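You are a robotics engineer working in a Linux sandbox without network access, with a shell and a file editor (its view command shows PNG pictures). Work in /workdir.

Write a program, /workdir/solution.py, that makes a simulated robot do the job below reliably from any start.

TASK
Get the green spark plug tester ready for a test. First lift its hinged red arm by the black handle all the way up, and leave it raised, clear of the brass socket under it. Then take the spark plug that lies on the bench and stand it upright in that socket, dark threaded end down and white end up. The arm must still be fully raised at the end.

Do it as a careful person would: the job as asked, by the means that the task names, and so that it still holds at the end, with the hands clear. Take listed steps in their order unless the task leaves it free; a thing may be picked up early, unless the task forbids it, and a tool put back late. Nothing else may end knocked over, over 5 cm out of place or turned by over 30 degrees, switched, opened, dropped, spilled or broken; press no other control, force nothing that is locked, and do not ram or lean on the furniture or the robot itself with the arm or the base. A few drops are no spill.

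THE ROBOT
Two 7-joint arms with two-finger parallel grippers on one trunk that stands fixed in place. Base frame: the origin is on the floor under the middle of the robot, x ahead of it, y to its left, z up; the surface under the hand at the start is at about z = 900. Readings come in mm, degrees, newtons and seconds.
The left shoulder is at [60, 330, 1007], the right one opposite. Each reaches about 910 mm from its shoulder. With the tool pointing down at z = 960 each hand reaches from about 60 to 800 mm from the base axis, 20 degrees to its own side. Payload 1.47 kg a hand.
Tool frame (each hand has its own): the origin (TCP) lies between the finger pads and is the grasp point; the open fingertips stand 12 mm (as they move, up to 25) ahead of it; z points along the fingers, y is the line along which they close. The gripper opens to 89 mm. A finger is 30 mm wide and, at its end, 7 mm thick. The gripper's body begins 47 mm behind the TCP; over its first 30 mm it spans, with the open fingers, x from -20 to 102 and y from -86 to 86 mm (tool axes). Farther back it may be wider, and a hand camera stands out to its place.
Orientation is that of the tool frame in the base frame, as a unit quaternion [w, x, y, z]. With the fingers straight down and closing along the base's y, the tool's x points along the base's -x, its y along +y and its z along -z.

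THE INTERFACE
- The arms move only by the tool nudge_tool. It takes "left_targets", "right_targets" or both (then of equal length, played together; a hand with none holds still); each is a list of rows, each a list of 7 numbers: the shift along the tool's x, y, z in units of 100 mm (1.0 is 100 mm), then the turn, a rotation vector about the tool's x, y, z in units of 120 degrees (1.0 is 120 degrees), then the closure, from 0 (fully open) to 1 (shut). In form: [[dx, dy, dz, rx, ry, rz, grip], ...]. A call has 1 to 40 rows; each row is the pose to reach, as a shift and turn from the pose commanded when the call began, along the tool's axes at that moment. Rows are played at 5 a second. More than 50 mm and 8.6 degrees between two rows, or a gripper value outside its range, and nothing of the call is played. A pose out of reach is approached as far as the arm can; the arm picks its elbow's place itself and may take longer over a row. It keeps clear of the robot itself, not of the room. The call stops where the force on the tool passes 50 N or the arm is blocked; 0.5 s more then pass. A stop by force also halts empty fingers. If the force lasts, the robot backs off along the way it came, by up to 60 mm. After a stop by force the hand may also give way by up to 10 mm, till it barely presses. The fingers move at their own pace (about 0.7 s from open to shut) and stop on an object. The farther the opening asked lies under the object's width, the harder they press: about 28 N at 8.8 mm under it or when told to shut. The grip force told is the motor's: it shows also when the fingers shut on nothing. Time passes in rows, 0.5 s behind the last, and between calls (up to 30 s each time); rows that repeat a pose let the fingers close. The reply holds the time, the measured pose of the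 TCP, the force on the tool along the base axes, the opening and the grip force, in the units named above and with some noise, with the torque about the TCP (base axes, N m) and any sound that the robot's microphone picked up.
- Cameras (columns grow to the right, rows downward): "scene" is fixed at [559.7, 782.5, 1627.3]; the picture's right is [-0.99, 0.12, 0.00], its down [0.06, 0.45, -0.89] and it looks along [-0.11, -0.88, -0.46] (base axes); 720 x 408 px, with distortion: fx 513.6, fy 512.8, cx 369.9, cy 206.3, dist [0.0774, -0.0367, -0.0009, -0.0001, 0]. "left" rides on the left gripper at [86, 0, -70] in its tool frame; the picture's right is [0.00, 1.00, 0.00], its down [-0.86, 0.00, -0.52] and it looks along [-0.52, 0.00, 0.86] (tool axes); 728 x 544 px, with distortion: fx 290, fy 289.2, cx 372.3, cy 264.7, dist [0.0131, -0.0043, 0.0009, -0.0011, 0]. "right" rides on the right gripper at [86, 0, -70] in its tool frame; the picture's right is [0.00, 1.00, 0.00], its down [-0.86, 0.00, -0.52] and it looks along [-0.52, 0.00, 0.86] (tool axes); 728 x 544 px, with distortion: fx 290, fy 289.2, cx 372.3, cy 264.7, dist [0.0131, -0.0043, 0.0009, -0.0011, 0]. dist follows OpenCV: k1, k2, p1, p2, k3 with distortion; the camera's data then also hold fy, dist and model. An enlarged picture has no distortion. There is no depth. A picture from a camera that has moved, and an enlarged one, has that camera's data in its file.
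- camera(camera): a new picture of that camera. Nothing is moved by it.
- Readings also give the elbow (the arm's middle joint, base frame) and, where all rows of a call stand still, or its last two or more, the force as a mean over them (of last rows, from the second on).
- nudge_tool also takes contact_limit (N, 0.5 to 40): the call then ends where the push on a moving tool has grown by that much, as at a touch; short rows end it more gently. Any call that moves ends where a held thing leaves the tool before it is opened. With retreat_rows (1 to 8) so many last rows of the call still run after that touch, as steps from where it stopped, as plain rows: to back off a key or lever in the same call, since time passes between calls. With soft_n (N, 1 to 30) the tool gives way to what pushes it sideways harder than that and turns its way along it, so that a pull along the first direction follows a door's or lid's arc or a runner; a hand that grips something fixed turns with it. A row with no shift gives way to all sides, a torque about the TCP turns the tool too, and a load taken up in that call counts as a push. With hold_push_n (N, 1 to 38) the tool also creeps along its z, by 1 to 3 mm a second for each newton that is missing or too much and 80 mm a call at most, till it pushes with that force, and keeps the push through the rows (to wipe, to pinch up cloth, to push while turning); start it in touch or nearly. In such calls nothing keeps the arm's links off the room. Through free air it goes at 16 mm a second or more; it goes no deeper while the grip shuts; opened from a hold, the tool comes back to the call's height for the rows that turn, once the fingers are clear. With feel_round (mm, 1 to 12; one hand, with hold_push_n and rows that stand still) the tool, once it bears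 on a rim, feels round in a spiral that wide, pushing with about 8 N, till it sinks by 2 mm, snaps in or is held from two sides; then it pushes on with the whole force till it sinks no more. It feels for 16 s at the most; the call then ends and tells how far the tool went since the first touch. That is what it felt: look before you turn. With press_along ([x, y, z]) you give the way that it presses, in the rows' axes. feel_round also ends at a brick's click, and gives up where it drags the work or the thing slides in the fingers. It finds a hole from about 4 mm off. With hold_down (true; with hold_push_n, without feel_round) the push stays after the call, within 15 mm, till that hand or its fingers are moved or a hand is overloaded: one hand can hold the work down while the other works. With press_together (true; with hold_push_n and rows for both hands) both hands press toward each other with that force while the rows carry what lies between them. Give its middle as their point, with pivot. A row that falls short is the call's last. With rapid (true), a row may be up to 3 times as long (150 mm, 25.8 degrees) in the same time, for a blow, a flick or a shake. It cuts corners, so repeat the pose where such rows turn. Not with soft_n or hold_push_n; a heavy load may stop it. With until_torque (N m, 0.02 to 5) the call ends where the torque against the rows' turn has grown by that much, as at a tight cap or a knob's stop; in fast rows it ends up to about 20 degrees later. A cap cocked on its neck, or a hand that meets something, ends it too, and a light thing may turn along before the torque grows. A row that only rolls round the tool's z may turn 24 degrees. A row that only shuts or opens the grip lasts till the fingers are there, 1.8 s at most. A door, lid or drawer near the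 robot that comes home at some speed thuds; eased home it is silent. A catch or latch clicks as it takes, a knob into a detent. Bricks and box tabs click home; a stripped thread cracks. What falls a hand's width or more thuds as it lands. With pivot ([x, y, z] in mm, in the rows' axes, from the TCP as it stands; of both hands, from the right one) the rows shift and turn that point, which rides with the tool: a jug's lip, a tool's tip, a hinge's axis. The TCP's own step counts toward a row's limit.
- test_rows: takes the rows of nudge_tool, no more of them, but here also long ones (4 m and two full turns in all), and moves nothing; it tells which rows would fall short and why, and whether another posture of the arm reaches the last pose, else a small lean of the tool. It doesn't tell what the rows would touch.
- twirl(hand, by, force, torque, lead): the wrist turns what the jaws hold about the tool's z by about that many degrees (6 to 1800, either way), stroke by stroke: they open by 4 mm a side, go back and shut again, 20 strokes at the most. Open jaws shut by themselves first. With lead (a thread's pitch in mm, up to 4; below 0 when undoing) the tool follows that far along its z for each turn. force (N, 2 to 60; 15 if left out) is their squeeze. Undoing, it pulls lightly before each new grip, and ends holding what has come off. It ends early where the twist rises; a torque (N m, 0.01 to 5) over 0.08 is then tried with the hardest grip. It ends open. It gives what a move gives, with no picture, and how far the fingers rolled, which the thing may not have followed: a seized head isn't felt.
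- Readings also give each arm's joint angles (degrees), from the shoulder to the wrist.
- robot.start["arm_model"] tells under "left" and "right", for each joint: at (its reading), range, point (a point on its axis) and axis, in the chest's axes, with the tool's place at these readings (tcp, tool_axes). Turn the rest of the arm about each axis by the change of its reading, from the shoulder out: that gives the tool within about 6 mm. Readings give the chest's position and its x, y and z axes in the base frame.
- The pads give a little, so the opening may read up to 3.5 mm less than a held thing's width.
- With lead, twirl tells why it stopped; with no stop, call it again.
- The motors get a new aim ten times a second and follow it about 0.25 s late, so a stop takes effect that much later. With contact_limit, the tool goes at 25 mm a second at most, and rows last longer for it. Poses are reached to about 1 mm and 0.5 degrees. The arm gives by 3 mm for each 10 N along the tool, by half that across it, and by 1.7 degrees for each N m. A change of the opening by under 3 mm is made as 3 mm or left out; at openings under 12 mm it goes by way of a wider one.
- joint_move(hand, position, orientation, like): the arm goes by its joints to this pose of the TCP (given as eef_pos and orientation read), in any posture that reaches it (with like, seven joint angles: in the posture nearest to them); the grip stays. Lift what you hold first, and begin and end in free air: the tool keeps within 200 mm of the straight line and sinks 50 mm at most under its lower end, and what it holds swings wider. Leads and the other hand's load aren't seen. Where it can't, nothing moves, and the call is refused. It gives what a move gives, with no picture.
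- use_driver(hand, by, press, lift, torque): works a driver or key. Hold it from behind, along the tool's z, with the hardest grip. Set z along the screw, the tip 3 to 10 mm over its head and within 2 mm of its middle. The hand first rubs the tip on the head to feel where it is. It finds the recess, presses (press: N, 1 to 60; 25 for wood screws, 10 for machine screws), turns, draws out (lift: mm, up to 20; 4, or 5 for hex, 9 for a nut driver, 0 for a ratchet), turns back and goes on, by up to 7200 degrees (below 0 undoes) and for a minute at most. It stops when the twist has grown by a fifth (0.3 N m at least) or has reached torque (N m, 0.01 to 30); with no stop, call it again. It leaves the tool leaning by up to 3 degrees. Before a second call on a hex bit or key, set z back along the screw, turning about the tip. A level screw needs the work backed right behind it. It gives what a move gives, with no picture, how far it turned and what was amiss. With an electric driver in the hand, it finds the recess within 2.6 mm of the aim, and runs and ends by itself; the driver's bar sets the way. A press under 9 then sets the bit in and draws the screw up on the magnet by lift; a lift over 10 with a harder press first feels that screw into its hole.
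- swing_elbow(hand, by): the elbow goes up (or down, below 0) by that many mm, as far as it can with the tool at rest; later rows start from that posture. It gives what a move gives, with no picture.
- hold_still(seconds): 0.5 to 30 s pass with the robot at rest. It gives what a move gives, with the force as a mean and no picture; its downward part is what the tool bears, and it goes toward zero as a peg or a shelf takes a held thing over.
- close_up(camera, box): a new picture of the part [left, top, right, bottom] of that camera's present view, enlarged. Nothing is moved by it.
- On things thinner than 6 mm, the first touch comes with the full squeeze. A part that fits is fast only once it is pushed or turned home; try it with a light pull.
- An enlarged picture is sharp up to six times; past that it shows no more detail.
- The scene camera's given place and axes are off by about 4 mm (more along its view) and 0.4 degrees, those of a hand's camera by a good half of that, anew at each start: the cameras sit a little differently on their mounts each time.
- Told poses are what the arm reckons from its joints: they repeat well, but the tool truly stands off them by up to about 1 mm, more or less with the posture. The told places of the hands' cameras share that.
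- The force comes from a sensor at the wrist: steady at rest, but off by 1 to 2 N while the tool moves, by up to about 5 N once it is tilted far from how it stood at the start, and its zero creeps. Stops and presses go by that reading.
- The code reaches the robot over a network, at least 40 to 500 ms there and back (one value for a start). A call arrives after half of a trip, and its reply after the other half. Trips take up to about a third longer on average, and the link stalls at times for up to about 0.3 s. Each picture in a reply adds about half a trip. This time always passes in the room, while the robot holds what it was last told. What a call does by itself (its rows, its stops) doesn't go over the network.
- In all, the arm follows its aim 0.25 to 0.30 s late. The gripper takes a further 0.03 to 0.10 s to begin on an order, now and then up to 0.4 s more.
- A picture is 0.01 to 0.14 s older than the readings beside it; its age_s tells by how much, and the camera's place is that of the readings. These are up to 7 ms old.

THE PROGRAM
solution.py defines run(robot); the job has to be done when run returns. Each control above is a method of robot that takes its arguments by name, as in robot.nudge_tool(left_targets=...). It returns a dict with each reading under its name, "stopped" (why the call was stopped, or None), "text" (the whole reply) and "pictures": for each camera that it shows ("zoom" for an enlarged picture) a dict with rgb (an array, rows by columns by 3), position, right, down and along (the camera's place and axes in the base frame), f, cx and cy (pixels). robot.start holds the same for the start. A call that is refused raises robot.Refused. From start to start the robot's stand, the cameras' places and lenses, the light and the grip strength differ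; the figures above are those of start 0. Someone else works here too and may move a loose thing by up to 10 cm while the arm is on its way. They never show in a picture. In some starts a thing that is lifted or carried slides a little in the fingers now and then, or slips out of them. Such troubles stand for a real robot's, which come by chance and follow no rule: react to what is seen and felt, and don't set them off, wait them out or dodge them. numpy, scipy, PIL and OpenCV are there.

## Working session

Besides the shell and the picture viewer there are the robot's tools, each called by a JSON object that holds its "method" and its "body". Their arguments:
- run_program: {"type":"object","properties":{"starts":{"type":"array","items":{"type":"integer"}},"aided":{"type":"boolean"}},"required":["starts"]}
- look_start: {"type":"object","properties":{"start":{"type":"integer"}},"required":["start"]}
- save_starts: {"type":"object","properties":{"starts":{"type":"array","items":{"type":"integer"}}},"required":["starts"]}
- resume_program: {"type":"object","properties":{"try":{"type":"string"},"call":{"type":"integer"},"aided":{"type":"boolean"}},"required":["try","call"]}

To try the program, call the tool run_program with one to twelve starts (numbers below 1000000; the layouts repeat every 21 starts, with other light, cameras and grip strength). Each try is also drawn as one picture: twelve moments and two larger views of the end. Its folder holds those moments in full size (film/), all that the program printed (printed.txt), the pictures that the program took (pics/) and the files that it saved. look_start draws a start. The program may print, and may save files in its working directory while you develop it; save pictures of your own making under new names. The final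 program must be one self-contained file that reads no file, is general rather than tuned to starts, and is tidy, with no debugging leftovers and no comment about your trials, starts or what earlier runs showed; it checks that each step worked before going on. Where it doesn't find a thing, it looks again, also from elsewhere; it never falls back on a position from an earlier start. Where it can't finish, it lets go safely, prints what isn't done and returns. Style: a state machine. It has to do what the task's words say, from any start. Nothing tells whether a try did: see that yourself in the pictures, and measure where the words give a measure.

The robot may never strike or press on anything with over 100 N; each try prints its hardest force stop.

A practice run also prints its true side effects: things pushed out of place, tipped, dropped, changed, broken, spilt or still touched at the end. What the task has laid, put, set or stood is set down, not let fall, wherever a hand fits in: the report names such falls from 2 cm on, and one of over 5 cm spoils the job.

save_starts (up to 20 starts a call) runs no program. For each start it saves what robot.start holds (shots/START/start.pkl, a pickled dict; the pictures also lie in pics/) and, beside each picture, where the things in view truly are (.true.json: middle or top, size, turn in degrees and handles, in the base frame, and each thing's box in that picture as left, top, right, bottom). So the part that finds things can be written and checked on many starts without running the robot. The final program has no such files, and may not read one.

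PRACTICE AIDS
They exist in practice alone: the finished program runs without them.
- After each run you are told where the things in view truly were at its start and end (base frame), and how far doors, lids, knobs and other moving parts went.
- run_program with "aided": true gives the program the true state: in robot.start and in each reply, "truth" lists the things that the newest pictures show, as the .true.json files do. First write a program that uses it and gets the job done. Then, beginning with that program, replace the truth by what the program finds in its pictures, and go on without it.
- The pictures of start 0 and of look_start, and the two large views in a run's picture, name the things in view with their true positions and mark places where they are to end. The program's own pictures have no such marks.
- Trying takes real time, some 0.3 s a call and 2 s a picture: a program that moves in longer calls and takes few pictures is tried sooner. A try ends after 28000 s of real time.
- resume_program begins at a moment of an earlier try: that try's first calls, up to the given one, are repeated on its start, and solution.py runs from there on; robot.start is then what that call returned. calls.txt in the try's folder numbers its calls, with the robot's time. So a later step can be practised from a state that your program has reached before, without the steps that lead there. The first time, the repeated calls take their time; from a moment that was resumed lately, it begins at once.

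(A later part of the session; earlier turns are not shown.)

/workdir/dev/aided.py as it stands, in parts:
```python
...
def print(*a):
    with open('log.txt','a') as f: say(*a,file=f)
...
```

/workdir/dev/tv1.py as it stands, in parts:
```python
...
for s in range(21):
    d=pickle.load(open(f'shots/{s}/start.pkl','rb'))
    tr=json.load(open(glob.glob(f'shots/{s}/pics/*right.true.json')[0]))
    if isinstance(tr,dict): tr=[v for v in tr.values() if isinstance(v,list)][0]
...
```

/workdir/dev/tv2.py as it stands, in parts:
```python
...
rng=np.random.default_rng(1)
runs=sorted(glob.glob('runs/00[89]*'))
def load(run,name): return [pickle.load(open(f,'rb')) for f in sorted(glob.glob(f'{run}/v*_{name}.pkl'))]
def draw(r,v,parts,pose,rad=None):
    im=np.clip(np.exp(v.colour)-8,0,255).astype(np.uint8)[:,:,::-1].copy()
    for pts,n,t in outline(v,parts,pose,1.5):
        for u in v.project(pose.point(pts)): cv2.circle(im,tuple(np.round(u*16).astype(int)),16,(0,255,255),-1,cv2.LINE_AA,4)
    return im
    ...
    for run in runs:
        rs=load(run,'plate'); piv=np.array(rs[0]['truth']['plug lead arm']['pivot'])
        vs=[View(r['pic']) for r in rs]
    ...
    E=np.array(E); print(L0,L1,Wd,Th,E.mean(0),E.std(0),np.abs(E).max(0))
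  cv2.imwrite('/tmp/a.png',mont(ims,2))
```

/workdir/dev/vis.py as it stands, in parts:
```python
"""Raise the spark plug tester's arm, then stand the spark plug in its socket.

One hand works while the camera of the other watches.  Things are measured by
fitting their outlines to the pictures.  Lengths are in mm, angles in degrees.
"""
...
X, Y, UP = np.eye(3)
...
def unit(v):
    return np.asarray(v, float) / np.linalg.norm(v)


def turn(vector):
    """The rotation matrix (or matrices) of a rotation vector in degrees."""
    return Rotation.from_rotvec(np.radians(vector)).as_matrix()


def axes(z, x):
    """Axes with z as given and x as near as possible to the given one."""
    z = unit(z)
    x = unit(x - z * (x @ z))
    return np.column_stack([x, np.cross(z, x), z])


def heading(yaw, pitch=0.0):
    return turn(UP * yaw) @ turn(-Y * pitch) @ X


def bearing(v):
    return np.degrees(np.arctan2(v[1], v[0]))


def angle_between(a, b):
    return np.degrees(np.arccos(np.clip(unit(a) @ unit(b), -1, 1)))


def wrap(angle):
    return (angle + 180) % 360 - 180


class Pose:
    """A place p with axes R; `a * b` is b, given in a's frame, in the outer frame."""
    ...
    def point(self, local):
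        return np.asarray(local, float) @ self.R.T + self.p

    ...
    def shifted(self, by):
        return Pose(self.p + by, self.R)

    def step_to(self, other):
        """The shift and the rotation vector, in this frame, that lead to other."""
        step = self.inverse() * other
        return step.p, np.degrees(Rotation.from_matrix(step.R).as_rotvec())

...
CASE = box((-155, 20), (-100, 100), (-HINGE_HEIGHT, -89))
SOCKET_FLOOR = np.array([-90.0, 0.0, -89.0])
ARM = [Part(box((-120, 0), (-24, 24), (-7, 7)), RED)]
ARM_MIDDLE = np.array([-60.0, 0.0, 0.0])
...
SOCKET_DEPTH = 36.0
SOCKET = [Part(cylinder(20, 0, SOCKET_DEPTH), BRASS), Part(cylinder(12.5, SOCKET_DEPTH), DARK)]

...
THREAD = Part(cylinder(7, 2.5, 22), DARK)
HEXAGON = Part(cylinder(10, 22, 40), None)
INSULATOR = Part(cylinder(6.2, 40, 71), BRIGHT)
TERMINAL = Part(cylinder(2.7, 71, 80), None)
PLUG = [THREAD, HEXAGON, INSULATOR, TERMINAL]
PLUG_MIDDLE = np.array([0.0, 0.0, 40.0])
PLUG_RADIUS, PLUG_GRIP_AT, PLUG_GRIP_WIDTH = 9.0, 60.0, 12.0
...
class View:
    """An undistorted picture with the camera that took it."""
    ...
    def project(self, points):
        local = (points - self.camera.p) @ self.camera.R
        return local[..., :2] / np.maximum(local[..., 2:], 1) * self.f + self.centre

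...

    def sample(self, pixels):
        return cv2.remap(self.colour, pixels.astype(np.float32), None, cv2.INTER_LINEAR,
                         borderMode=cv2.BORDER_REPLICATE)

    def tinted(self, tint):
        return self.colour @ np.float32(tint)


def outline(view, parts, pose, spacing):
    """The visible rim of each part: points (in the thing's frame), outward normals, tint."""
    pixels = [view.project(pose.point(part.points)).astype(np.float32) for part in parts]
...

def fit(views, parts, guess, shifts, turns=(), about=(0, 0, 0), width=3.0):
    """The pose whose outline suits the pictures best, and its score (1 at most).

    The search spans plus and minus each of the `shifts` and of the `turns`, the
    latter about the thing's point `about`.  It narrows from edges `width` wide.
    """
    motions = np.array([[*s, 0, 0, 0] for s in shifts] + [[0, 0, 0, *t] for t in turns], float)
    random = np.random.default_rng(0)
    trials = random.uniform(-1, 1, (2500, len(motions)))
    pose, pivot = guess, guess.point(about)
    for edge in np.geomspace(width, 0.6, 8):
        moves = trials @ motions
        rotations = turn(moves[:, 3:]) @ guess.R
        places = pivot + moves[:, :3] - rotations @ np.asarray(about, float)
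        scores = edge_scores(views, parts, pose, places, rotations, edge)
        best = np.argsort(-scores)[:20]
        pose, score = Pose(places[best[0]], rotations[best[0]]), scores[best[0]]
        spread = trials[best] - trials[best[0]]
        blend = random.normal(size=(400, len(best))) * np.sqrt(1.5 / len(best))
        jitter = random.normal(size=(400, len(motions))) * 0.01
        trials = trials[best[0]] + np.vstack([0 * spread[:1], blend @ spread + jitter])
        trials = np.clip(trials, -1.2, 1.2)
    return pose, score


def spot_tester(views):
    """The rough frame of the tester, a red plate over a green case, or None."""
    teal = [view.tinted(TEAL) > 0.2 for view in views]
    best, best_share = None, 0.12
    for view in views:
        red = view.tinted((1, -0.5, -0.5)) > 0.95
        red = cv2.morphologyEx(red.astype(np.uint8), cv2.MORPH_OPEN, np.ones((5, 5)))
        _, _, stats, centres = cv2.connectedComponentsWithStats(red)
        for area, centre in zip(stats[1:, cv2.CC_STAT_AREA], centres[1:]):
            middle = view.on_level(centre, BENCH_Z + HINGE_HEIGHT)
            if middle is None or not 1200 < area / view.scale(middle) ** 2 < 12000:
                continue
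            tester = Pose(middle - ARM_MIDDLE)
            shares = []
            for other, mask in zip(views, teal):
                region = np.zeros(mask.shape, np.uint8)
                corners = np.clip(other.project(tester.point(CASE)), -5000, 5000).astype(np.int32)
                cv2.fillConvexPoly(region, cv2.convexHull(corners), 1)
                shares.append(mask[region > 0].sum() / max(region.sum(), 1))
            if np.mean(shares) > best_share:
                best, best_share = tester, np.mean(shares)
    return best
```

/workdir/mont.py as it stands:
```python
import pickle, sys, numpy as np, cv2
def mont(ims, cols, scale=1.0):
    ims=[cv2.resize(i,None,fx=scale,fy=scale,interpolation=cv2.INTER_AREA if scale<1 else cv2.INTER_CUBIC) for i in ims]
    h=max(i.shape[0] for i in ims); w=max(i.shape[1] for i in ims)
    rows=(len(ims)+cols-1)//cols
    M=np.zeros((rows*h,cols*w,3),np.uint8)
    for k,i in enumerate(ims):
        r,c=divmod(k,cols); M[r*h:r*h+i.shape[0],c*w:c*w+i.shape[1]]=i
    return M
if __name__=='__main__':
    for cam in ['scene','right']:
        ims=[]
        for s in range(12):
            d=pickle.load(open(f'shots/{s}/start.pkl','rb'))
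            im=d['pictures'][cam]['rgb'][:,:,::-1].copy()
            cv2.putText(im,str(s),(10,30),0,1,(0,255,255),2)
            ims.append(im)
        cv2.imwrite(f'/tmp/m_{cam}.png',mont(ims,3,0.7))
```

```bash
cd /workdir && sed -i 's/^ARM = .*/ARM = [Part(box((-118, 2), (-24, 24), (-7, 7), bevel=2), RED)]/; s/^SOCKET_DEPTH = .*/SOCKET_DEPTH = 35.5/; s/cylinder(20, 0, SOCKET_DEPTH)/cylinder(20.2, 0, SOCKET_DEPTH)/' dev/vis.py && cat >> dev/vis.py <<'E'


def lying_plug(middle, yaw):
    along = heading(yaw)
    return Pose(middle - PLUG_MIDDLE[2] * along, axes(along, UP))


def fit_lying_plug(view, guess, reach=6.0):
    return fit([view], PLUG, guess, [reach * X, reach * Y], [12 * UP], PLUG_MIDDLE, width=2.5)


def spot_plugs(view, surface_z, low, high, cell=1.5):
    """Plugs that lie on a level surface between two corners, as (score, pose), best first.

    The picture is mapped onto the surface and searched, in all directions, for
    a narrow white bar in line with a dark one.
    """
    xs, ys = np.meshgrid(np.arange(low[0], high[0], cell), np.arange(low[1], high[1], cell), indexing="ij")
    places = np.dstack([xs, ys, np.full_like(xs, surface_z + PLUG_RADIUS)])
    pixels = view.project(places)
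    colour = cv2.GaussianBlur(view.sample(pixels), (0, 0), 1.5 / cell)
    margin = int(60 / cell)
    light = np.pad(colour.mean(-1), margin, mode="edge")
    yaws, responses = np.arange(0, 360, 10), []
    for yaw in yaws:
        def at(along, across):
            i, j = margin + np.rint(turn(UP * yaw)[:2, :2] @ (along, across) / cell).astype(int)
            return light[i:i + xs.shape[0], j:j + xs.shape[1]]
        white = np.minimum.reduce([at(6, 0), at(15, 0), at(25, 0)])
        around = np.maximum.reduce([at(10, 12), at(10, -12), at(22, 12), at(22, -12), at(45, 0)])
        thread = np.maximum(at(-32, 0), at(-24, 0))
        responses.append(np.minimum(white - around, 0.6 * (white - thread)))
    response = np.max(responses, axis=0) * ((pixels > 0) & (pixels < view.size)).all(-1)
    peaks = np.argwhere((response > 0.12) & (response == cv2.dilate(response, np.ones((13, 13)))))
    found = []
    for i, j in sorted(peaks, key=lambda ij: -response[tuple(ij)])[:6]:
        yaw = yaws[np.argmax([r[i, j] for r in responses])]
        pose, score = fit_lying_plug(view, lying_plug(places[i, j], yaw))
        found.append((score, pose, response[i, j]))
    return sorted(found, key=lambda item: -item[0])
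E
cat > dev/tv4.py <<'E'
from tv2 import *
def rep(tag,v,C):
    t=time.time(); f=spot_plugs(v,900,(180,-500),(850,500))
    s=''
    for sc,P,r in f[:3]:
        e=P.point(PLUG_MIDDLE)-C
        s+=f' | {sc:.2f} r{r:.2f} e({e[0]:.1f},{e[1]:.1f}) {bearing(P.z):.0f}'
    print(tag,s,f'{time.time()-t:.1f}s')
for s in range(0,21,2):
    d=pickle.load(open(f'shots/{s}/start.pkl','rb'))
    tr=json.load(open(glob.glob(f'shots/{s}/pics/*right.true.json')[0]))
    if isinstance(tr,dict): tr=[v for v in tr.values() if isinstance(v,list)][0]
    C=[t for t in tr if t['name']=='spark plug'][0]['centre']
    for c in ('right','scene'): rep(f'{s} {c}',View(d['pictures'][c]),C)
for run in runs[::2]+['runs/009_start5']:
    for nm in ('survey','over','near'):
        for r in load(run,nm):
            if r['hand']=='right': rep(f'{run[9:]} {nm}',View(r['pic']),r['truth']['spark plug']['centre'])
E
python3 dev/tv4.py
```

```text
0 right  | 0.76 r0.94 e(0.7,1.5) 90 | 0.69 r0.61 e(366.9,66.7) 67 | 0.62 r0.57 e(378.5,-99.3) -117 0.9s
0 scene  | 0.67 r0.44 e(-8.1,-5.3) 91 | 0.65 r0.51 e(415.6,-220.3) -75 | 0.60 r0.51 e(397.1,-221.5) -117 0.6s
2 right  | 0.74 r0.87 e(-2.2,1.3) 90 | 0.67 r0.57 e(-169.0,378.0) 100 | 0.65 r0.62 e(-169.3,397.9) -94 0.9s
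2 scene  | 0.72 r0.81 e(-7.1,6.1) 92 | 0.54 r0.45 e(293.1,39.0) 98 | 0.46 r0.48 e(-10.3,40.3) -81 0.8s
4 right  | 0.78 r0.91 e(0.5,-5.9) 90 | 0.61 r0.56 e(-163.9,297.3) 97 | 0.60 r0.57 e(-164.4,391.5) -94 0.8s
4 scene  | 0.70 r0.58 e(1.2,-6.6) 91 | 0.66 r0.60 e(360.5,-143.0) 43 | 0.62 r0.49 e(393.3,-126.0) -72 0.7s
6 right  | 0.78 r0.97 e(-2.1,-3.2) 90 | 0.71 r0.77 e(357.4,54.3) 65 | 0.63 r0.64 e(370.7,-102.9) -115 1.0s
6 scene  | 0.76 r0.79 e(-9.2,2.3) 92 | 0.49 r0.43 e(-6.9,27.3) -102 | 0.31 r0.32 e(-147.9,192.9) 135 0.7s
8 right  | 0.82 r0.94 e(0.4,-5.1) 89 | 0.63 r0.82 e(379.3,-136.7) 104 | 0.56 r0.67 e(-169.4,316.7) 101 0.9s
8 scene  | 0.77 r0.86 e(-3.3,6.9) 93 | 0.57 r0.48 e(-204.9,275.3) -53 | 0.54 r0.53 e(-188.1,247.6) 119 0.9s
10 right  | 0.79 r0.89 e(-2.7,-2.2) 90 | 0.64 r0.61 e(-169.2,321.7) 99 | 0.61 r0.63 e(-169.3,310.1) 98 0.8s
10 scene  | 0.68 r0.87 e(3.2,6.7) 90 | 0.57 r0.45 e(307.4,44.3) 94 | 0.47 r0.30 e(286.7,242.8) -98 0.6s
12 right  | 0.78 r0.95 e(-0.6,-3.8) 90 | 0.65 r0.65 e(-167.4,298.8) 98 | 0.60 r0.71 e(376.8,-135.1) 101 0.8s
12 scene  | 0.76 r0.64 e(347.1,-24.7) 99 | 0.66 r0.63 e(340.6,-8.3) -69 | 0.59 r0.53 e(320.8,-13.3) 100 0.8s
14 right  | 0.82 r0.99 e(-0.5,-2.0) 90 | 0.60 r0.77 e(374.4,75.3) -81 | 0.58 r0.82 e(370.7,-134.0) 86 0.8s
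14 scene  | 0.70 r0.52 e(-3.7,3.3) 92 | 0.61 r0.53 e(-1.8,11.7) -102 | 0.59 r0.52 e(372.6,-120.7) -87 0.8s
16 right  | 0.80 r0.93 e(2.8,0.5) 90 | 0.68 r0.67 e(-165.3,404.3) -94 | 0.64 r0.65 e(-164.6,320.3) 99 0.8s
16 scene  | 0.73 r0.72 e(-10.1,-6.9) 92 | 0.54 r0.53 e(-183.1,162.8) 120 | 0.53 r0.43 e(287.4,44.8) 97 0.7s
18 right  | 0.76 r0.81 e(1.8,-3.8) 90 | 0.68 r0.59 e(-165.5,384.9) -94 | 0.59 r0.64 e(379.8,71.3) -96 0.8s
18 scene  | 0.71 r0.89 e(-0.5,-2.5) 90 | 0.61 r0.49 e(315.7,65.0) -103 | 0.60 r0.60 e(312.8,32.8) 93 0.9s
20 right  | 0.79 r0.89 e(-0.4,-4.3) 90 | 0.48 r0.65 e(-178.8,403.8) -74 | 0.48 r0.68 e(-171.9,305.3) 101 0.9s
20 scene  | 0.73 r0.60 e(345.1,-15.8) 99 | 0.70 r0.66 e(-86.2,-311.9) -77 | 0.64 r0.60 e(337.3,3.8) -67 0.8s
start0 survey  | 0.65 r0.93 e(-0.1,2.0) 91 | 0.62 r0.80 e(360.3,64.5) 68 | 0.60 r0.72 e(375.2,45.4) 117 0.8s
start0 over  | 0.60 r0.79 e(0.5,-1.5) 90 | 0.34 r0.56 e(0.8,30.9) -93 | 0.26 r0.20 e(-154.5,-109.7) 86 0.8s
start0 near  | 0.49 r0.45 e(0.0,-4.8) 91 | 0.37 r0.41 e(-0.9,10.7) -86 | 0.30 r0.36 e(-77.1,-111.8) -116 0.6s
start2 survey  | 0.64 r0.92 e(-2.4,1.6) 91 | 0.60 r0.63 e(362.2,52.8) 64 | 0.56 r0.56 e(401.3,10.9) 74 0.8s
start2 over  | 0.62 r0.69 e(1.8,1.1) 90 | 0.34 r0.49 e(-158.3,-146.9) -100 | 0.34 r0.56 e(2.0,32.5) -92 0.8s
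start2 near  | 0.47 r0.39 e(0.7,0.3) 91 | 0.39 r0.14 e(-64.1,-102.7) -98 | 0.37 r0.39 e(0.0,14.9) -87 0.7s
start10 survey  | 0.78 r0.92 e(-3.0,-2.0) 90 | 0.57 r0.65 e(430.2,36.3) -88 | 0.55 r0.71 e(382.0,69.9) -86 0.8s
start10 over  | 0.60 r0.74 e(-0.1,0.1) 90 | 0.31 r0.54 e(0.2,32.0) -92 | 0.23 r0.21 e(-137.9,-62.8) -95 0.8s
start10 near  | 0.54 r0.46 e(0.3,-1.9) 89 | 0.35 r0.41 e(0.0,3.3) -90 | 0.32 r0.13 e(72.6,-108.1) -83 0.6s
start4 survey  | 0.77 r0.91 e(0.9,-4.6) 90 | 0.55 r0.62 e(384.7,63.9) -83 | 0.54 r0.58 e(434.2,36.8) -92 0.8s
start4 over  | 0.62 r0.74 e(-2.4,-3.1) 90 | 0.32 r0.55 e(-2.1,28.8) -92 | 0.23 r0.26 e(-140.4,-50.1) -95 0.9s
start4 near  | 0.43 r0.43 e(-2.5,-4.8) 92 | 0.38 r0.43 e(-3.2,10.9) -87 | 0.27 r0.40 e(-3.2,13.8) -87 0.5s
start6 survey  | 0.73 r0.93 e(-1.8,-2.1) 90 | 0.63 r0.65 e(373.7,-131.9) 98 | 0.62 r0.68 e(363.2,54.2) 65 0.9s
start6 survey  | 0.70 r1.01 e(-0.6,-2.8) 91 | 0.62 r0.71 e(395.3,3.0) 65 | 0.61 r0.65 e(440.9,-14.2) -97 1.0s
start6 over  | 0.58 r0.78 e(1.5,0.0) 90 | 0.31 r0.57 e(1.8,32.1) -92 | 0.26 r0.23 e(-149.2,-104.6) 86 0.8s
start6 over  | 0.61 r0.99 e(0.9,-2.8) 91 | 0.34 r0.55 e(0.1,29.1) -88 | 0.28 r0.23 e(240.0,144.1) -175 0.9s
start6 near  | 0.45 r0.46 e(1.6,0.7) 90 | 0.34 r0.50 e(0.5,14.3) -87 | 0.24 r0.41 e(-0.2,32.8) -86 0.6s
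start6 near  | 0.58 r0.81 e(0.5,-3.2) 91 | 0.30 r0.46 e(-0.0,26.9) -89 | 0.24 r0.24 e(-104.5,65.1) -171 0.7s
start8 survey  | 0.75 r0.87 e(0.3,-4.9) 90 | 0.57 r0.63 e(422.4,4.8) 75 | 0.54 r0.61 e(346.1,-387.9) 143 0.8s
start8 over  | 0.61 r0.71 e(-2.8,-3.3) 90 | 0.34 r0.54 e(-162.5,-152.9) -100 | 0.27 r0.55 e(-3.9,17.3) -87 0.8s
start8 near  | 0.48 r0.41 e(-2.6,-2.6) 91 | 0.34 r0.46 e(-3.8,10.4) -87 | 0.23 r0.38 e(-4.0,17.3) -86 1.0s
start5 survey  | 0.71 r0.86 e(-1.6,-5.5) 90 | 0.57 r0.62 e(353.7,-393.4) 150 | 0.53 r0.61 e(430.2,30.1) -91 0.9s
start5 survey  | 0.70 r0.92 e(-2.2,-2.0) -77 | 0.58 r0.60 e(237.4,-417.6) 150 | 0.50 r0.52 e(313.4,5.3) -90 0.8s
start5 over  | 0.62 r0.73 e(-0.8,-2.5) 90 | 0.36 r0.54 e(-162.0,-152.8) -101 | 0.32 r0.56 e(-0.2,29.3) -93 0.8s
start5 over  | 0.43 r0.84 e(276.6,-134.8) -135 | 0.38 r0.73 e(1.2,0.3) -85 | 0.31 r0.60 e(259.8,-86.3) -86 0.8s
start5 near  | 0.46 r0.41 e(-1.0,-2.8) 92 | 0.36 r0.46 e(-1.6,12.0) -87 | 0.25 r0.39 e(-2.0,17.4) -86 0.6s
start5 near  | 0.52 r0.44 e(-0.7,-0.6) -79 | 0.49 r0.50 e(-4.1,16.9) -79 | 0.32 r0.37 e(3.3,-19.8) 101 0.8s
```

```bash
cd /workdir && python3 - <<'E'
s=open('dev/vis.py').read()
s=s[:s.index('def lying_plug')]
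s=s.replace('''    def sample(self, pixels):
        return cv2.remap(self.colour, pixels.astype(np.float32), None, cv2.INTER_LINEAR,
                         borderMode=cv2.BORDER_REPLICATE)
''','''    def sample(self, pixels):
        return cv2.remap(self.colour, pixels.astype(np.float32), None, cv2.INTER_LINEAR,
                         borderMode=cv2.BORDER_REPLICATE)

    def region(self, points):
        """The mask of the pixels that a convex shape covers."""
        mask = np.zeros(self.size[::-1], np.uint8)
        corners = np.clip(self.project(points), -5000, 5000).astype(np.int32)
        return cv2.fillConvexPoly(mask, cv2.convexHull(corners), 1) > 0
''')
s=s.replace('''            shares = []
            for other, mask in zip(views, teal):
                region = np.zeros(mask.shape, np.uint8)
                corners = np.clip(other.project(tester.point(CASE)), -5000, 5000).astype(np.int32)
                cv2.fillConvexPoly(region, cv2.convexHull(corners), 1)
                shares.append(mask[region > 0].sum() / max(region.sum(), 1))
            if np.mean(shares) > best_share:
                best, best_share = tester, np.mean(shares)
''','''            cases = [other.region(tester.point(CASE)) for other in views]
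            share = np.mean([mask[case].sum() / max(case.sum(), 1) for mask, case in zip(teal, cases)])
            if share > best_share and np.linalg.norm(middle[:2]) < 1100:
                best, best_share = tester, share
''')
s+='''def plug_likeness(view, tips, R):
    """How clearly a white bar in line with a dark one shows for plugs that lie so (x up)."""
    white = [(5, 0, 47), (5, 0, 55), (5, 0, 66)]
    around = [(0, side * 12, z) for side in (-1, 1) for z in (48, 58, 68)] + [(0, y, 88) for y in (-6, 0, 6)]
    thread = [(6, 0, 6), (6, 0, 12)]
    flanks = [(0, side * 15, 10) for side in (-1, 1)]
    colour = view.sample(view.project(tips[:, None] + np.array(white + around + thread + flanks) @ R.T))
    cast = np.ptp(colour[:, :3].mean(1), axis=-1)
    white, around, thread, flanks = np.split(colour.mean(-1), [3, 12, 14], axis=1)
    white, thread = white.min(1), thread.max(1)
    return np.minimum.reduce([white - around.max(1), 0.6 * (white - thread),
                              0.6 + flanks.min(1) - thread]) - np.maximum(cast - 0.15, 0)


def spot_plugs(view, surface_z, low, high, hidden=None, cell=2.0):
    """Plugs that lie on a level surface between two corners, as (score, pose), best first."""
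    xs, ys = np.meshgrid(np.arange(low[0], high[0], cell), np.arange(low[1], high[1], cell))
    places = np.dstack([xs, ys, np.full_like(xs, surface_z + PLUG_RADIUS)])
    pixels = view.project(places + 5 * UP)
    standout = cv2.morphologyEx(view.sample(pixels).mean(-1), cv2.MORPH_TOPHAT, np.ones((13, 13)))
    seeds = (standout > 0.25) & ((pixels > 0) & (pixels < view.size - 1)).all(-1)
    if hidden is not None:
        columns, rows = pixels[seeds].astype(int).T
        seeds[seeds] = ~view.region(hidden)[rows, columns]
    seeds = places[seeds][np.argsort(-standout[seeds])[:12000]]
    if not len(seeds):
        return []
    layings = [axes(heading(yaw), UP) for yaw in range(0, 360, 10)]
    likeness = np.array([plug_likeness(view, seeds - 55 * R[:, 2], R) for R in layings])
    found = []
    while len(found) < 5 and likeness.max() > 0.15:
        laying, seed = np.unravel_index(likeness.argmax(), likeness.shape)
        R = layings[laying]
        pose, edges = fit([view], PLUG, Pose(seeds[seed] - 55 * R[:, 2], R), [4 * R[:, 1], 9 * R[:, 2]],
                          [10 * UP], PLUG_MIDDLE, widths=(2.5, 1.2))
        found.append((edges, pose, plug_likeness(view, pose.p[None], pose.R)[0],likeness.max()))
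        likeness[:, np.linalg.norm(seeds - seeds[seed], axis=1) < 15] = 0
    return sorted(found, key=lambda item: -item[0]-item[2])
'''
s=s.replace('about=(0, 0, 0), width=3.0)','about=(0, 0, 0), widths=(3.0, 0.6))').replace('np.geomspace(width, 0.6, 8)','np.geomspace(*widths, 8)').replace('It narrows from edges `width` wide.','`widths` are the first and last edge widths.')
open('dev/vis.py','w').write(s)
E
cat > dev/tv4.py <<'E'
from tv2 import *
ims=[]
def rep(tag,v,C,piv,show=False):
    t=time.time(); f=spot_plugs(v,900,(180,-500),(850,500),Pose(piv).point(CASE))
    s=''
    for sc,P,r,r0 in f[:3]:
        e=P.point(PLUG_MIDDLE)-C
        s+=f' | {sc:.2f} r{r:.2f}/{r0:.2f} e({e[0]:.1f},{e[1]:.1f}) {bearing(P.z):.0f}'
    print(tag,s,f'{time.time()-t:.1f}s')
    if show and f: ims.append(draw(None,v,PLUG,f[0][1])[50:500,200:530])
for s in range(0,21,4):
    d=pickle.load(open(f'shots/{s}/start.pkl','rb'))
    tr=json.load(open(glob.glob(f'shots/{s}/pics/*right.true.json')[0]))
    if isinstance(tr,dict): tr=[v for v in tr.values() if isinstance(v,list)][0]
    C=[t for t in tr if t['name']=='spark plug'][0]['centre']; piv=[t for t in tr if t['name']=='plug lead arm'][0]['pivot']
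    for c in ('right','scene'): rep(f'{s} {c}',View(d['pictures'][c]),C,piv)
for run in runs[::4]+['runs/009_start5']:
    for nm in ('survey','over','near','down'):
        for r in load(run,nm):
            if r['hand']=='right': rep(f'{run[9:]} {nm}',View(r['pic']),r['truth']['spark plug']['centre'],r['truth']['plug lead arm']['pivot'],nm!='survey')
cv2.imwrite('/tmp/a.png',mont(ims[:10],5))
E
python3 dev/tv4.py
```

```text
0 right  | 0.76 r0.92/1.02 e(0.6,1.4) 90 | 0.42 r0.24/0.26 e(170.4,387.5) 168 | 0.45 r0.04/0.33 e(289.8,233.2) -105 0.8s
0 scene  | 0.67 r0.37/0.42 e(-8.1,-5.3) 91 | 0.60 r0.26/0.49 e(-6.0,1.9) -101 | 0.43 r0.33/0.39 e(-160.8,-182.5) -124 0.6s
4 right  | 0.78 r0.90/0.97 e(0.5,-5.8) 90 | 0.52 r0.49/0.59 e(-171.2,359.9) 79 | 0.33 r0.06/0.31 e(195.0,379.6) -175 0.9s
4 scene  | 0.70 r0.56/0.53 e(1.2,-6.5) 91 | 0.58 r0.47/0.56 e(3.3,1.5) -101 | 0.50 r0.40/0.46 e(-216.1,-284.1) 58 0.6s
8 right  | 0.82 r0.92/1.04 e(0.4,-5.1) 89 | 0.45 r0.58/0.60 e(-178.0,361.4) 76 | 0.46 r-0.02/0.55 e(-175.8,348.3) -82 0.9s
8 scene  | 0.77 r0.69/0.78 e(-3.2,6.9) 93 | 0.57 r0.45/0.45 e(-204.9,274.9) -53 | 0.50 r0.45/0.47 e(-194.9,263.6) 136 0.6s
12 right  | 0.78 r0.95/0.99 e(-0.6,-3.9) 90 | 0.66 r0.45/0.63 e(-167.0,346.1) 97 | 0.58 r0.49/0.44 e(-167.8,315.6) -99 0.9s
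12 scene  | 0.67 r0.43/0.45 e(2.1,0.6) 90 | 0.66 r0.29/0.24 e(334.2,-353.7) 96 | 0.55 r0.31/0.54 e(-1.1,14.9) -79 0.5s
16 right  | 0.80 r0.91/0.99 e(2.7,0.4) 90 | 0.50 r0.56/0.57 e(-172.2,371.7) 77 | 0.45 r0.05/0.52 e(-172.0,346.0) -82 1.1s
16 scene  | 0.53 r0.49/0.26 e(-185.2,167.3) 123 | 0.73 r0.24/0.65 e(-10.1,-6.8) 92 | 0.48 r0.41/0.45 e(-195.1,184.0) -62 0.6s
20 right  | 0.79 r0.95/0.98 e(-0.4,-4.3) 90 | 0.61 r0.61/0.63 e(-169.1,365.3) 104 | 0.47 r0.00/0.54 e(-178.2,379.1) -75 0.9s
20 scene  | 0.64 r0.45/0.33 e(-2.8,-0.9) 90 | 0.56 r0.36/0.50 e(-5.7,12.7) -79 | 0.56 r0.34/0.48 e(-79.1,-339.1) 101 0.6s
start0 survey  | 0.65 r0.86/0.94 e(-0.1,2.0) 91 | 0.42 r0.15/0.40 e(288.1,235.4) -103 | 0.42 r0.13/0.42 e(288.2,235.4) -104 0.7s
start0 over  | 0.71 r0.60/0.94 e(0.2,-1.4) 90 | 0.46 r0.35/0.50 e(1.0,11.6) -93 | 0.27 r-0.19/0.31 e(-139.3,28.2) -97 0.6s
start0 near  | 0.74 r0.36/0.45 e(0.2,-4.4) 91 | 0.51 r0.34/0.69 e(-0.3,10.9) -86 0.4s
start0 down  | 0.42 r-0.30/0.37 e(-1.3,22.2) -84 | 0.37 r-0.64/0.27 e(14.0,15.3) 91 0.4s
start10 survey  | 0.78 r0.87/0.94 e(-3.0,-2.0) 90 | 0.47 r-0.09/0.37 e(161.3,179.9) 5 | 0.31 r-0.08/0.50 e(-183.9,-45.2) -62 1.0s
start10 over  | 0.73 r0.59/0.81 e(-0.1,-0.1) 90 | 0.48 r0.41/0.39 e(0.5,12.8) -93 | 0.48 r0.41/0.46 e(0.5,12.8) -93 0.4s
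start10 near  | 0.49 r0.20/0.61 e(-0.8,12.4) -86 | 0.32 r-0.19/0.47 e(-1.0,30.8) -87 0.3s
start10 down  | 0.39 r-0.38/0.39 e(-2.0,26.4) -87 | 0.31 r-0.73/0.22 e(15.0,15.8) 104 | 0.39 r-1.09/0.24 e(-0.3,-16.3) 92 0.4s
start6 survey  | 0.73 r0.87/0.95 e(-1.7,-2.1) 90 | 0.68 r-0.15/0.30 e(444.5,-559.6) 93 | 0.37 r-0.01/0.40 e(283.3,220.0) -104 0.7s
start6 survey  | 0.70 r0.83/0.97 e(-0.7,-2.7) 91 | 0.39 r0.08/0.41 e(315.0,163.2) -105 | 0.37 r-0.04/0.33 e(194.5,120.1) -176 0.8s
start6 over  | 0.73 r0.59/0.69 e(1.4,0.2) 90 | 0.50 r0.37/0.46 e(2.4,12.7) -93 | 0.28 r-0.04/0.31 e(-134.0,36.4) -96 0.6s
start6 over  | 0.70 r0.80/1.02 e(0.5,-2.7) 91 | 0.19 r-0.39/0.40 e(-109.4,-94.8) 88 | 0.38 r-0.74/0.59 e(181.3,130.4) -5 0.5s
start6 near  | 0.47 r-0.05/0.66 e(0.7,14.8) -87 | 0.31 r-0.28/0.46 e(0.5,33.4) -88 0.2s
start6 near  | 0.70 r0.74/0.83 e(0.1,-2.4) 91 | 0.28 r0.14/0.38 e(66.7,121.8) -108 | 0.37 r-0.58/0.26 e(-2.2,-20.3) 82 0.4s
start6 down  | 0.46 r-0.30/0.33 e(0.7,14.0) -86 | 0.29 r-0.42/0.17 e(25.0,19.7) 132 | 0.36 r-1.06/0.34 e(8.8,35.1) -106 0.4s
start6 down  | 0.68 r0.34/0.65 e(-0.4,-3.7) 91 | 0.37 r-0.42/0.43 e(-2.4,-21.6) 82 0.2s
start5 survey  | 0.71 r0.82/0.92 e(-1.6,-5.5) 90 | 0.57 r0.13/0.62 e(352.2,-392.7) 150 | 0.34 r0.30/0.51 e(-183.9,-57.0) 61 0.8s
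start5 survey  | 0.70 r0.85/0.93 e(-2.3,-2.0) -77 | 0.58 r0.18/0.59 e(237.1,-417.5) 150 | 0.50 r0.02/0.39 e(41.5,149.8) 175 0.7s
start5 over  | 0.74 r0.57/0.79 e(-1.0,-2.3) 90 | 0.50 r0.31/0.47 e(-0.2,10.4) -92 | 0.50 r0.15/0.41 e(-162.1,-148.8) -101 0.6s
start5 over  | 0.60 r0.60/0.71 e(1.3,0.1) -85 | 0.53 r0.61/0.38 e(1.4,-1.2) -85 | 0.44 r-0.53/0.30 e(-6.3,17.2) -72 0.3s
start5 near  | 0.48 r0.01/0.59 e(-1.8,11.4) -86 | 0.29 r-0.25/0.39 e(2.2,30.3) -98 0.3s
start5 near  | 0.75 r0.42/0.50 e(-1.0,0.2) -79 | 0.39 r0.35/0.37 e(2.4,-16.1) 102 | 0.20 r0.15/0.16 e(8.1,-32.6) 108 0.4s
start5 down  | 0.38 r-0.34/0.31 e(-2.1,26.0) -87 | 0.29 r-0.47/0.15 e(-0.1,10.2) 122 | 0.30 r-0.82/0.29 e(-12.0,23.1) -65 0.6s
start5 down  | 0.70 r0.34/0.43 e(-0.9,-1.0) -79 | 0.39 r0.33/0.39 e(2.3,-15.3) 102 | 0.34 r-0.07/0.16 e(-22.9,33.9) 82 0.6s
```

View /tmp/a.png

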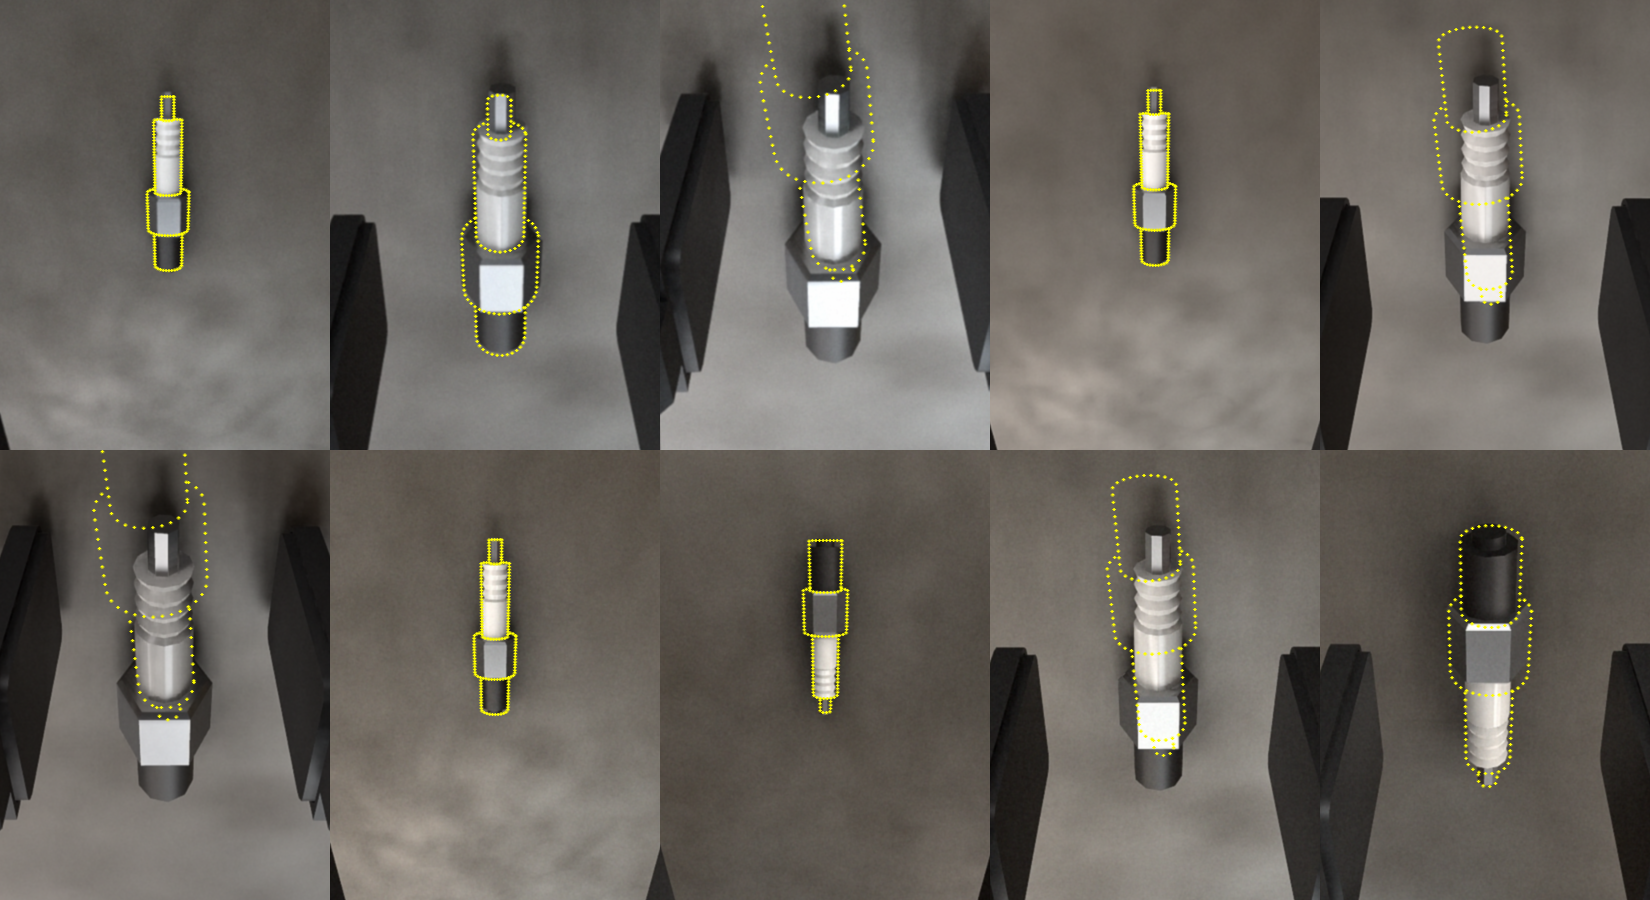

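```bash
cd /workdir && python3 - <<'E'
s=open('dev/vis.py').read()
a=s.index('    layings = [axes(heading(yaw), UP)')
s=s[:a]+'''    yaws = np.arange(0, 360, 10)
    layings = [axes(heading(yaw), UP) for yaw in yaws]
    likeness = np.array([plug_likeness(view, seeds - 55 * R[:, 2], R) for R in layings])
    found = []
    while len(found) < 6 and likeness.max() > 0.2:
        laying, seed = np.unravel_index(likeness.argmax(), likeness.shape)
        pose, edges = track_plug(view, Pose(seeds[seed] - 55 * layings[laying][:, 2], layings[laying]))
        found.append((edges + likeness[laying, seed] / 2, pose))
        likeness[np.ix_(abs(wrap(yaws - yaws[laying])) < 90,
                        np.linalg.norm(seeds - seeds[seed], axis=1) < 20)] = 0
    return sorted(found, key=lambda item: -item[0])


def track_plug(view, guess):
    """The pose and score of a lying plug that is near the guess."""
    return fit([view], PLUG, guess, [5 * guess.y, 9 * guess.z], [10 * UP], PLUG_MIDDLE, (2.5, 1.2))


def swung(tester, angle):
    """The frame of the tester's arm, raised by that angle."""
    return tester * Pose(R=turn(Y * angle))


def arm_angle(view, tester):
    """How far the tester's arm is raised, and the score of that fit."""
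    slack = [3 * view.camera.x, 3 * view.camera.y]
    fits = [fit([view], ARM, swung(tester, angle), slack, [16 * tester.y], widths=(4, 0.6))
            for angle in (10, 37, 64, 91)]
    arm, score = max(fits, key=lambda item: item[1])
    return tester.step_to(arm)[1][1], score


def socket_bias(view, socket):
    """How far off its place the socket shows in this picture, or None if it isn't seen."""
    seen, score = fit([view], SOCKET, socket, [12 * X, 12 * Y])
    return seen.p - socket.p if score > 0.5 else None


def standing_plug(view, socket):
    """A plug's lean across the view and its height over the socket's floor, or None."""
    bias = socket_bias(view, socket)
    if bias is None:
        return None
    ahead = unit((socket.p - view.camera.p) * (1, 1, 0))
    guess = socket.shifted(bias + 6 * UP)
    plug, score = fit([view], [INSULATOR, TERMINAL], guess, [6 * np.cross(UP, ahead), 14 * UP],
                      [18 * ahead], PLUG_MIDDLE, (2.5, 0.8))
    return (angle_between(plug.z, UP), plug.p[2] - socket.p[2], score, plug) if score > 0.45 else None
'''
open('dev/vis.py','w').write(s)
E
cat > dev/tv5.py <<'E'
from tv2 import *
ims=[]
for run in runs:
    out=run[9:]
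    r0=load(run,'plate'); tr=r0[0]['truth']; piv=np.array(tr['plug lead arm']['pivot'])
    T,sc=fit([View(r['pic']) for r in r0],ARM,Pose(piv+[8,-8,5]),[25*X,25*Y,15*UP],[10*UP],ARM_MIDDLE,(6,.6))
    out+=f' T{T.p-piv} {sc:.2f} ang'
    for r in r0[:1]+load(run,'raised'): a,sc=arm_angle(View(r['pic']),T); out+=f' {a:.1f}/{sc:.2f}'
    sock=T*Pose(SOCKET_FLOOR)
    for r in load(run,'end'):
        v=View(r['pic']); q=standing_plug(v,sock); out+=' end '+(str(np.round(q[:3],2).tolist()) if q else 'None')
    for r in load(run,'stage')[:1]+load(run,'hover')[:1]:
        v=View(r['pic']); q=standing_plug(v,sock); out+=' no '+(str(np.round(q[:3],2).tolist()) if q else 'None')
    print(out)
    for r in load(run,'hover')[:1]:
        v=View(r['pic']); S=np.array(tr['plug tester socket']['top']); sock=Pose(S+[0,0,T.p[2]-piv[2]]); bias=socket_bias(v,sock)
        tool=Pose(*r['pose']['right']); C=np.array(r['truth']['spark plug']['centre']); E=[]
        for k in range(6):
            R=turn(tool.y*rng.uniform(-15,15))@axes(UP,tool.z)
            g=Pose(C+20*UP+bias+tool.x*rng.uniform(-8,8)+tool.z*rng.uniform(-6,6)-R[:,2]*60,R)
            P,sc=fit([v],[THREAD,HEXAGON,TERMINAL],g,[12*tool.x,10*tool.z],[25*tool.y],(0,0,60),(3,.6))
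            e=P.point(PLUG_MIDDLE)-bias-sock.p-(C-S)
            E.append([e@tool.z,e[2],np.degrees(np.arcsin(P.z@tool.z)),sc*100])
        E=np.array(E); print('    held',E.mean(0),E.std(0),'bias',bias)
        ims.append(draw(r,v,[THREAD,HEXAGON,TERMINAL],P)[0:420,240:500])
cv2.imwrite('/tmp/a.png',mont(ims,6))
E
python3 dev/tv5.py
```

```text
start0 T[-2.8  0.  -1.5] 0.67 ang -0.5/0.75 94.7/0.69 96.5/0.72 94.6/0.69 end [0.5, -0.72, 0.73] end [0.28, 0.44, 0.76] no None no None
    held [-0.5  0.  -0.8 54.3] [0.  0.1 0.  0. ] bias [-0.4  0.2  0. ]
start1 T[ 0.9 -2.3  0.1] 0.76 ang -0.3/0.77 95.1/0.61 95.2/0.77 95.0/0.68 end [0.57, -1.74, 0.74] end [0.52, 0.05, 0.74] no None no None
    held [-0.5 -1.8 -0.2 47.2] [0. 0. 0. 0.] bias [-1.6  1.5  0. ]
start2 T[-0.2 -1.6  2.5] 0.71 ang -0.8/0.76 95.0/0.65 93.1/0.73 94.9/0.71 end [0.77, -0.51, 0.7] end [0.47, -0.7, 0.78] no None no None
    held [-0.1 -0.6 -0.7 52.9] [0.  0.  0.  0.1] bias [-0.6  1.   0. ]
start3 T[ 1.  -0.1 -0.5] 0.74 ang -0.4/0.76 95.1/0.69 97.9/0.68 94.9/0.68 end [0.43, -1.39, 0.75] end [0.14, -0.04, 0.79] no None no None
    held [-0.8 -0.7 -2.2 50. ] [0.2 0.2 0.2 0.3] bias [-0.4 -0.7  0. ]
start10 T[ 0.6 -0.7 -0.5] 0.65 ang -1.0/0.76 96.1/0.69 95.8/0.74 95.4/0.72 end [1.02, -0.74, 0.72] end [0.25, -1.03, 0.78] no None no None
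    held [-0.3  0.2  0.3 53.8] [0.8 0.  1.5 3.6] bias [-1.5 -1.2  0. ]
start11 T[-0.  -0.9  4.4] 0.67 ang -0.9/0.76 95.3/0.61 97.2/0.65 95.3/0.62 end [2.34, -7.83, 0.58] end [0.53, -0.03, 0.8] no None no None
    held [ 0.5 -1.5 -0.3 44.3] [0.  0.1 0.1 0.2] bias [-1.9  3.6  0. ]
start4 T[-0.3  2.9 -2. ] 0.74 ang -0.6/0.76 92.0/0.41 95.4/0.74 92.8/0.46 end None end [0.12, 0.13, 0.77] no None no None
    held [-0.1  1.   0.8 54.9] [0.8 0.1 1.8 5.9] bias [ 0.5 -3.2  0. ]
start5 T[-0.5  0.6 -0.1] 0.72 ang -0.6/0.76 94.9/0.72 97.5/0.70 94.6/0.72 end None end [7.57, -9.93, 0.52] no None no None
    held [-2.7  8.6 14.5 26.1] [13.9  3.4 17.6  1.8] bias [1.2 3.1 0. ]
start6 T[ 3.4 -0.3  1. ] 0.74 ang -0.8/0.76 94.5/0.71 94.6/0.77
start7 T[0.5 2.7 0.9] 0.72 ang -0.7/0.77 94.7/0.73 95.2/0.68 94.7/0.70 end [1.05, -0.61, 0.72] end [0.74, -0.71, 0.79] no None no None
    held [ 0.3  0.4 -0.3 52.8] [0. 0. 0. 0.] bias [-0.7  0.7  0. ]
start8 T[-0.9  2.4 -2.7] 0.75 ang -0.5/0.77 94.7/0.72 95.3/0.75 94.7/0.72 end [0.41, -0.89, 0.73] end [0.72, 0.05, 0.75] no None no None
    held [-0.5 -0.3 -0.7 58.7] [0. 0. 0. 0.] bias [ 3.9 -2.5  0. ]
start9 T[ 1.3  1.9 -1.8] 0.69 ang -0.6/0.76 91.6/0.40 96.9/0.71 91.2/0.35 end [0.15, -1.2, 0.72] end [0.79, 0.34, 0.74] no None no None
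    held [-0.6  1.  -0.7 58.1] [0. 0. 0. 0.] bias [-0.3 -2.9  0. ]
```

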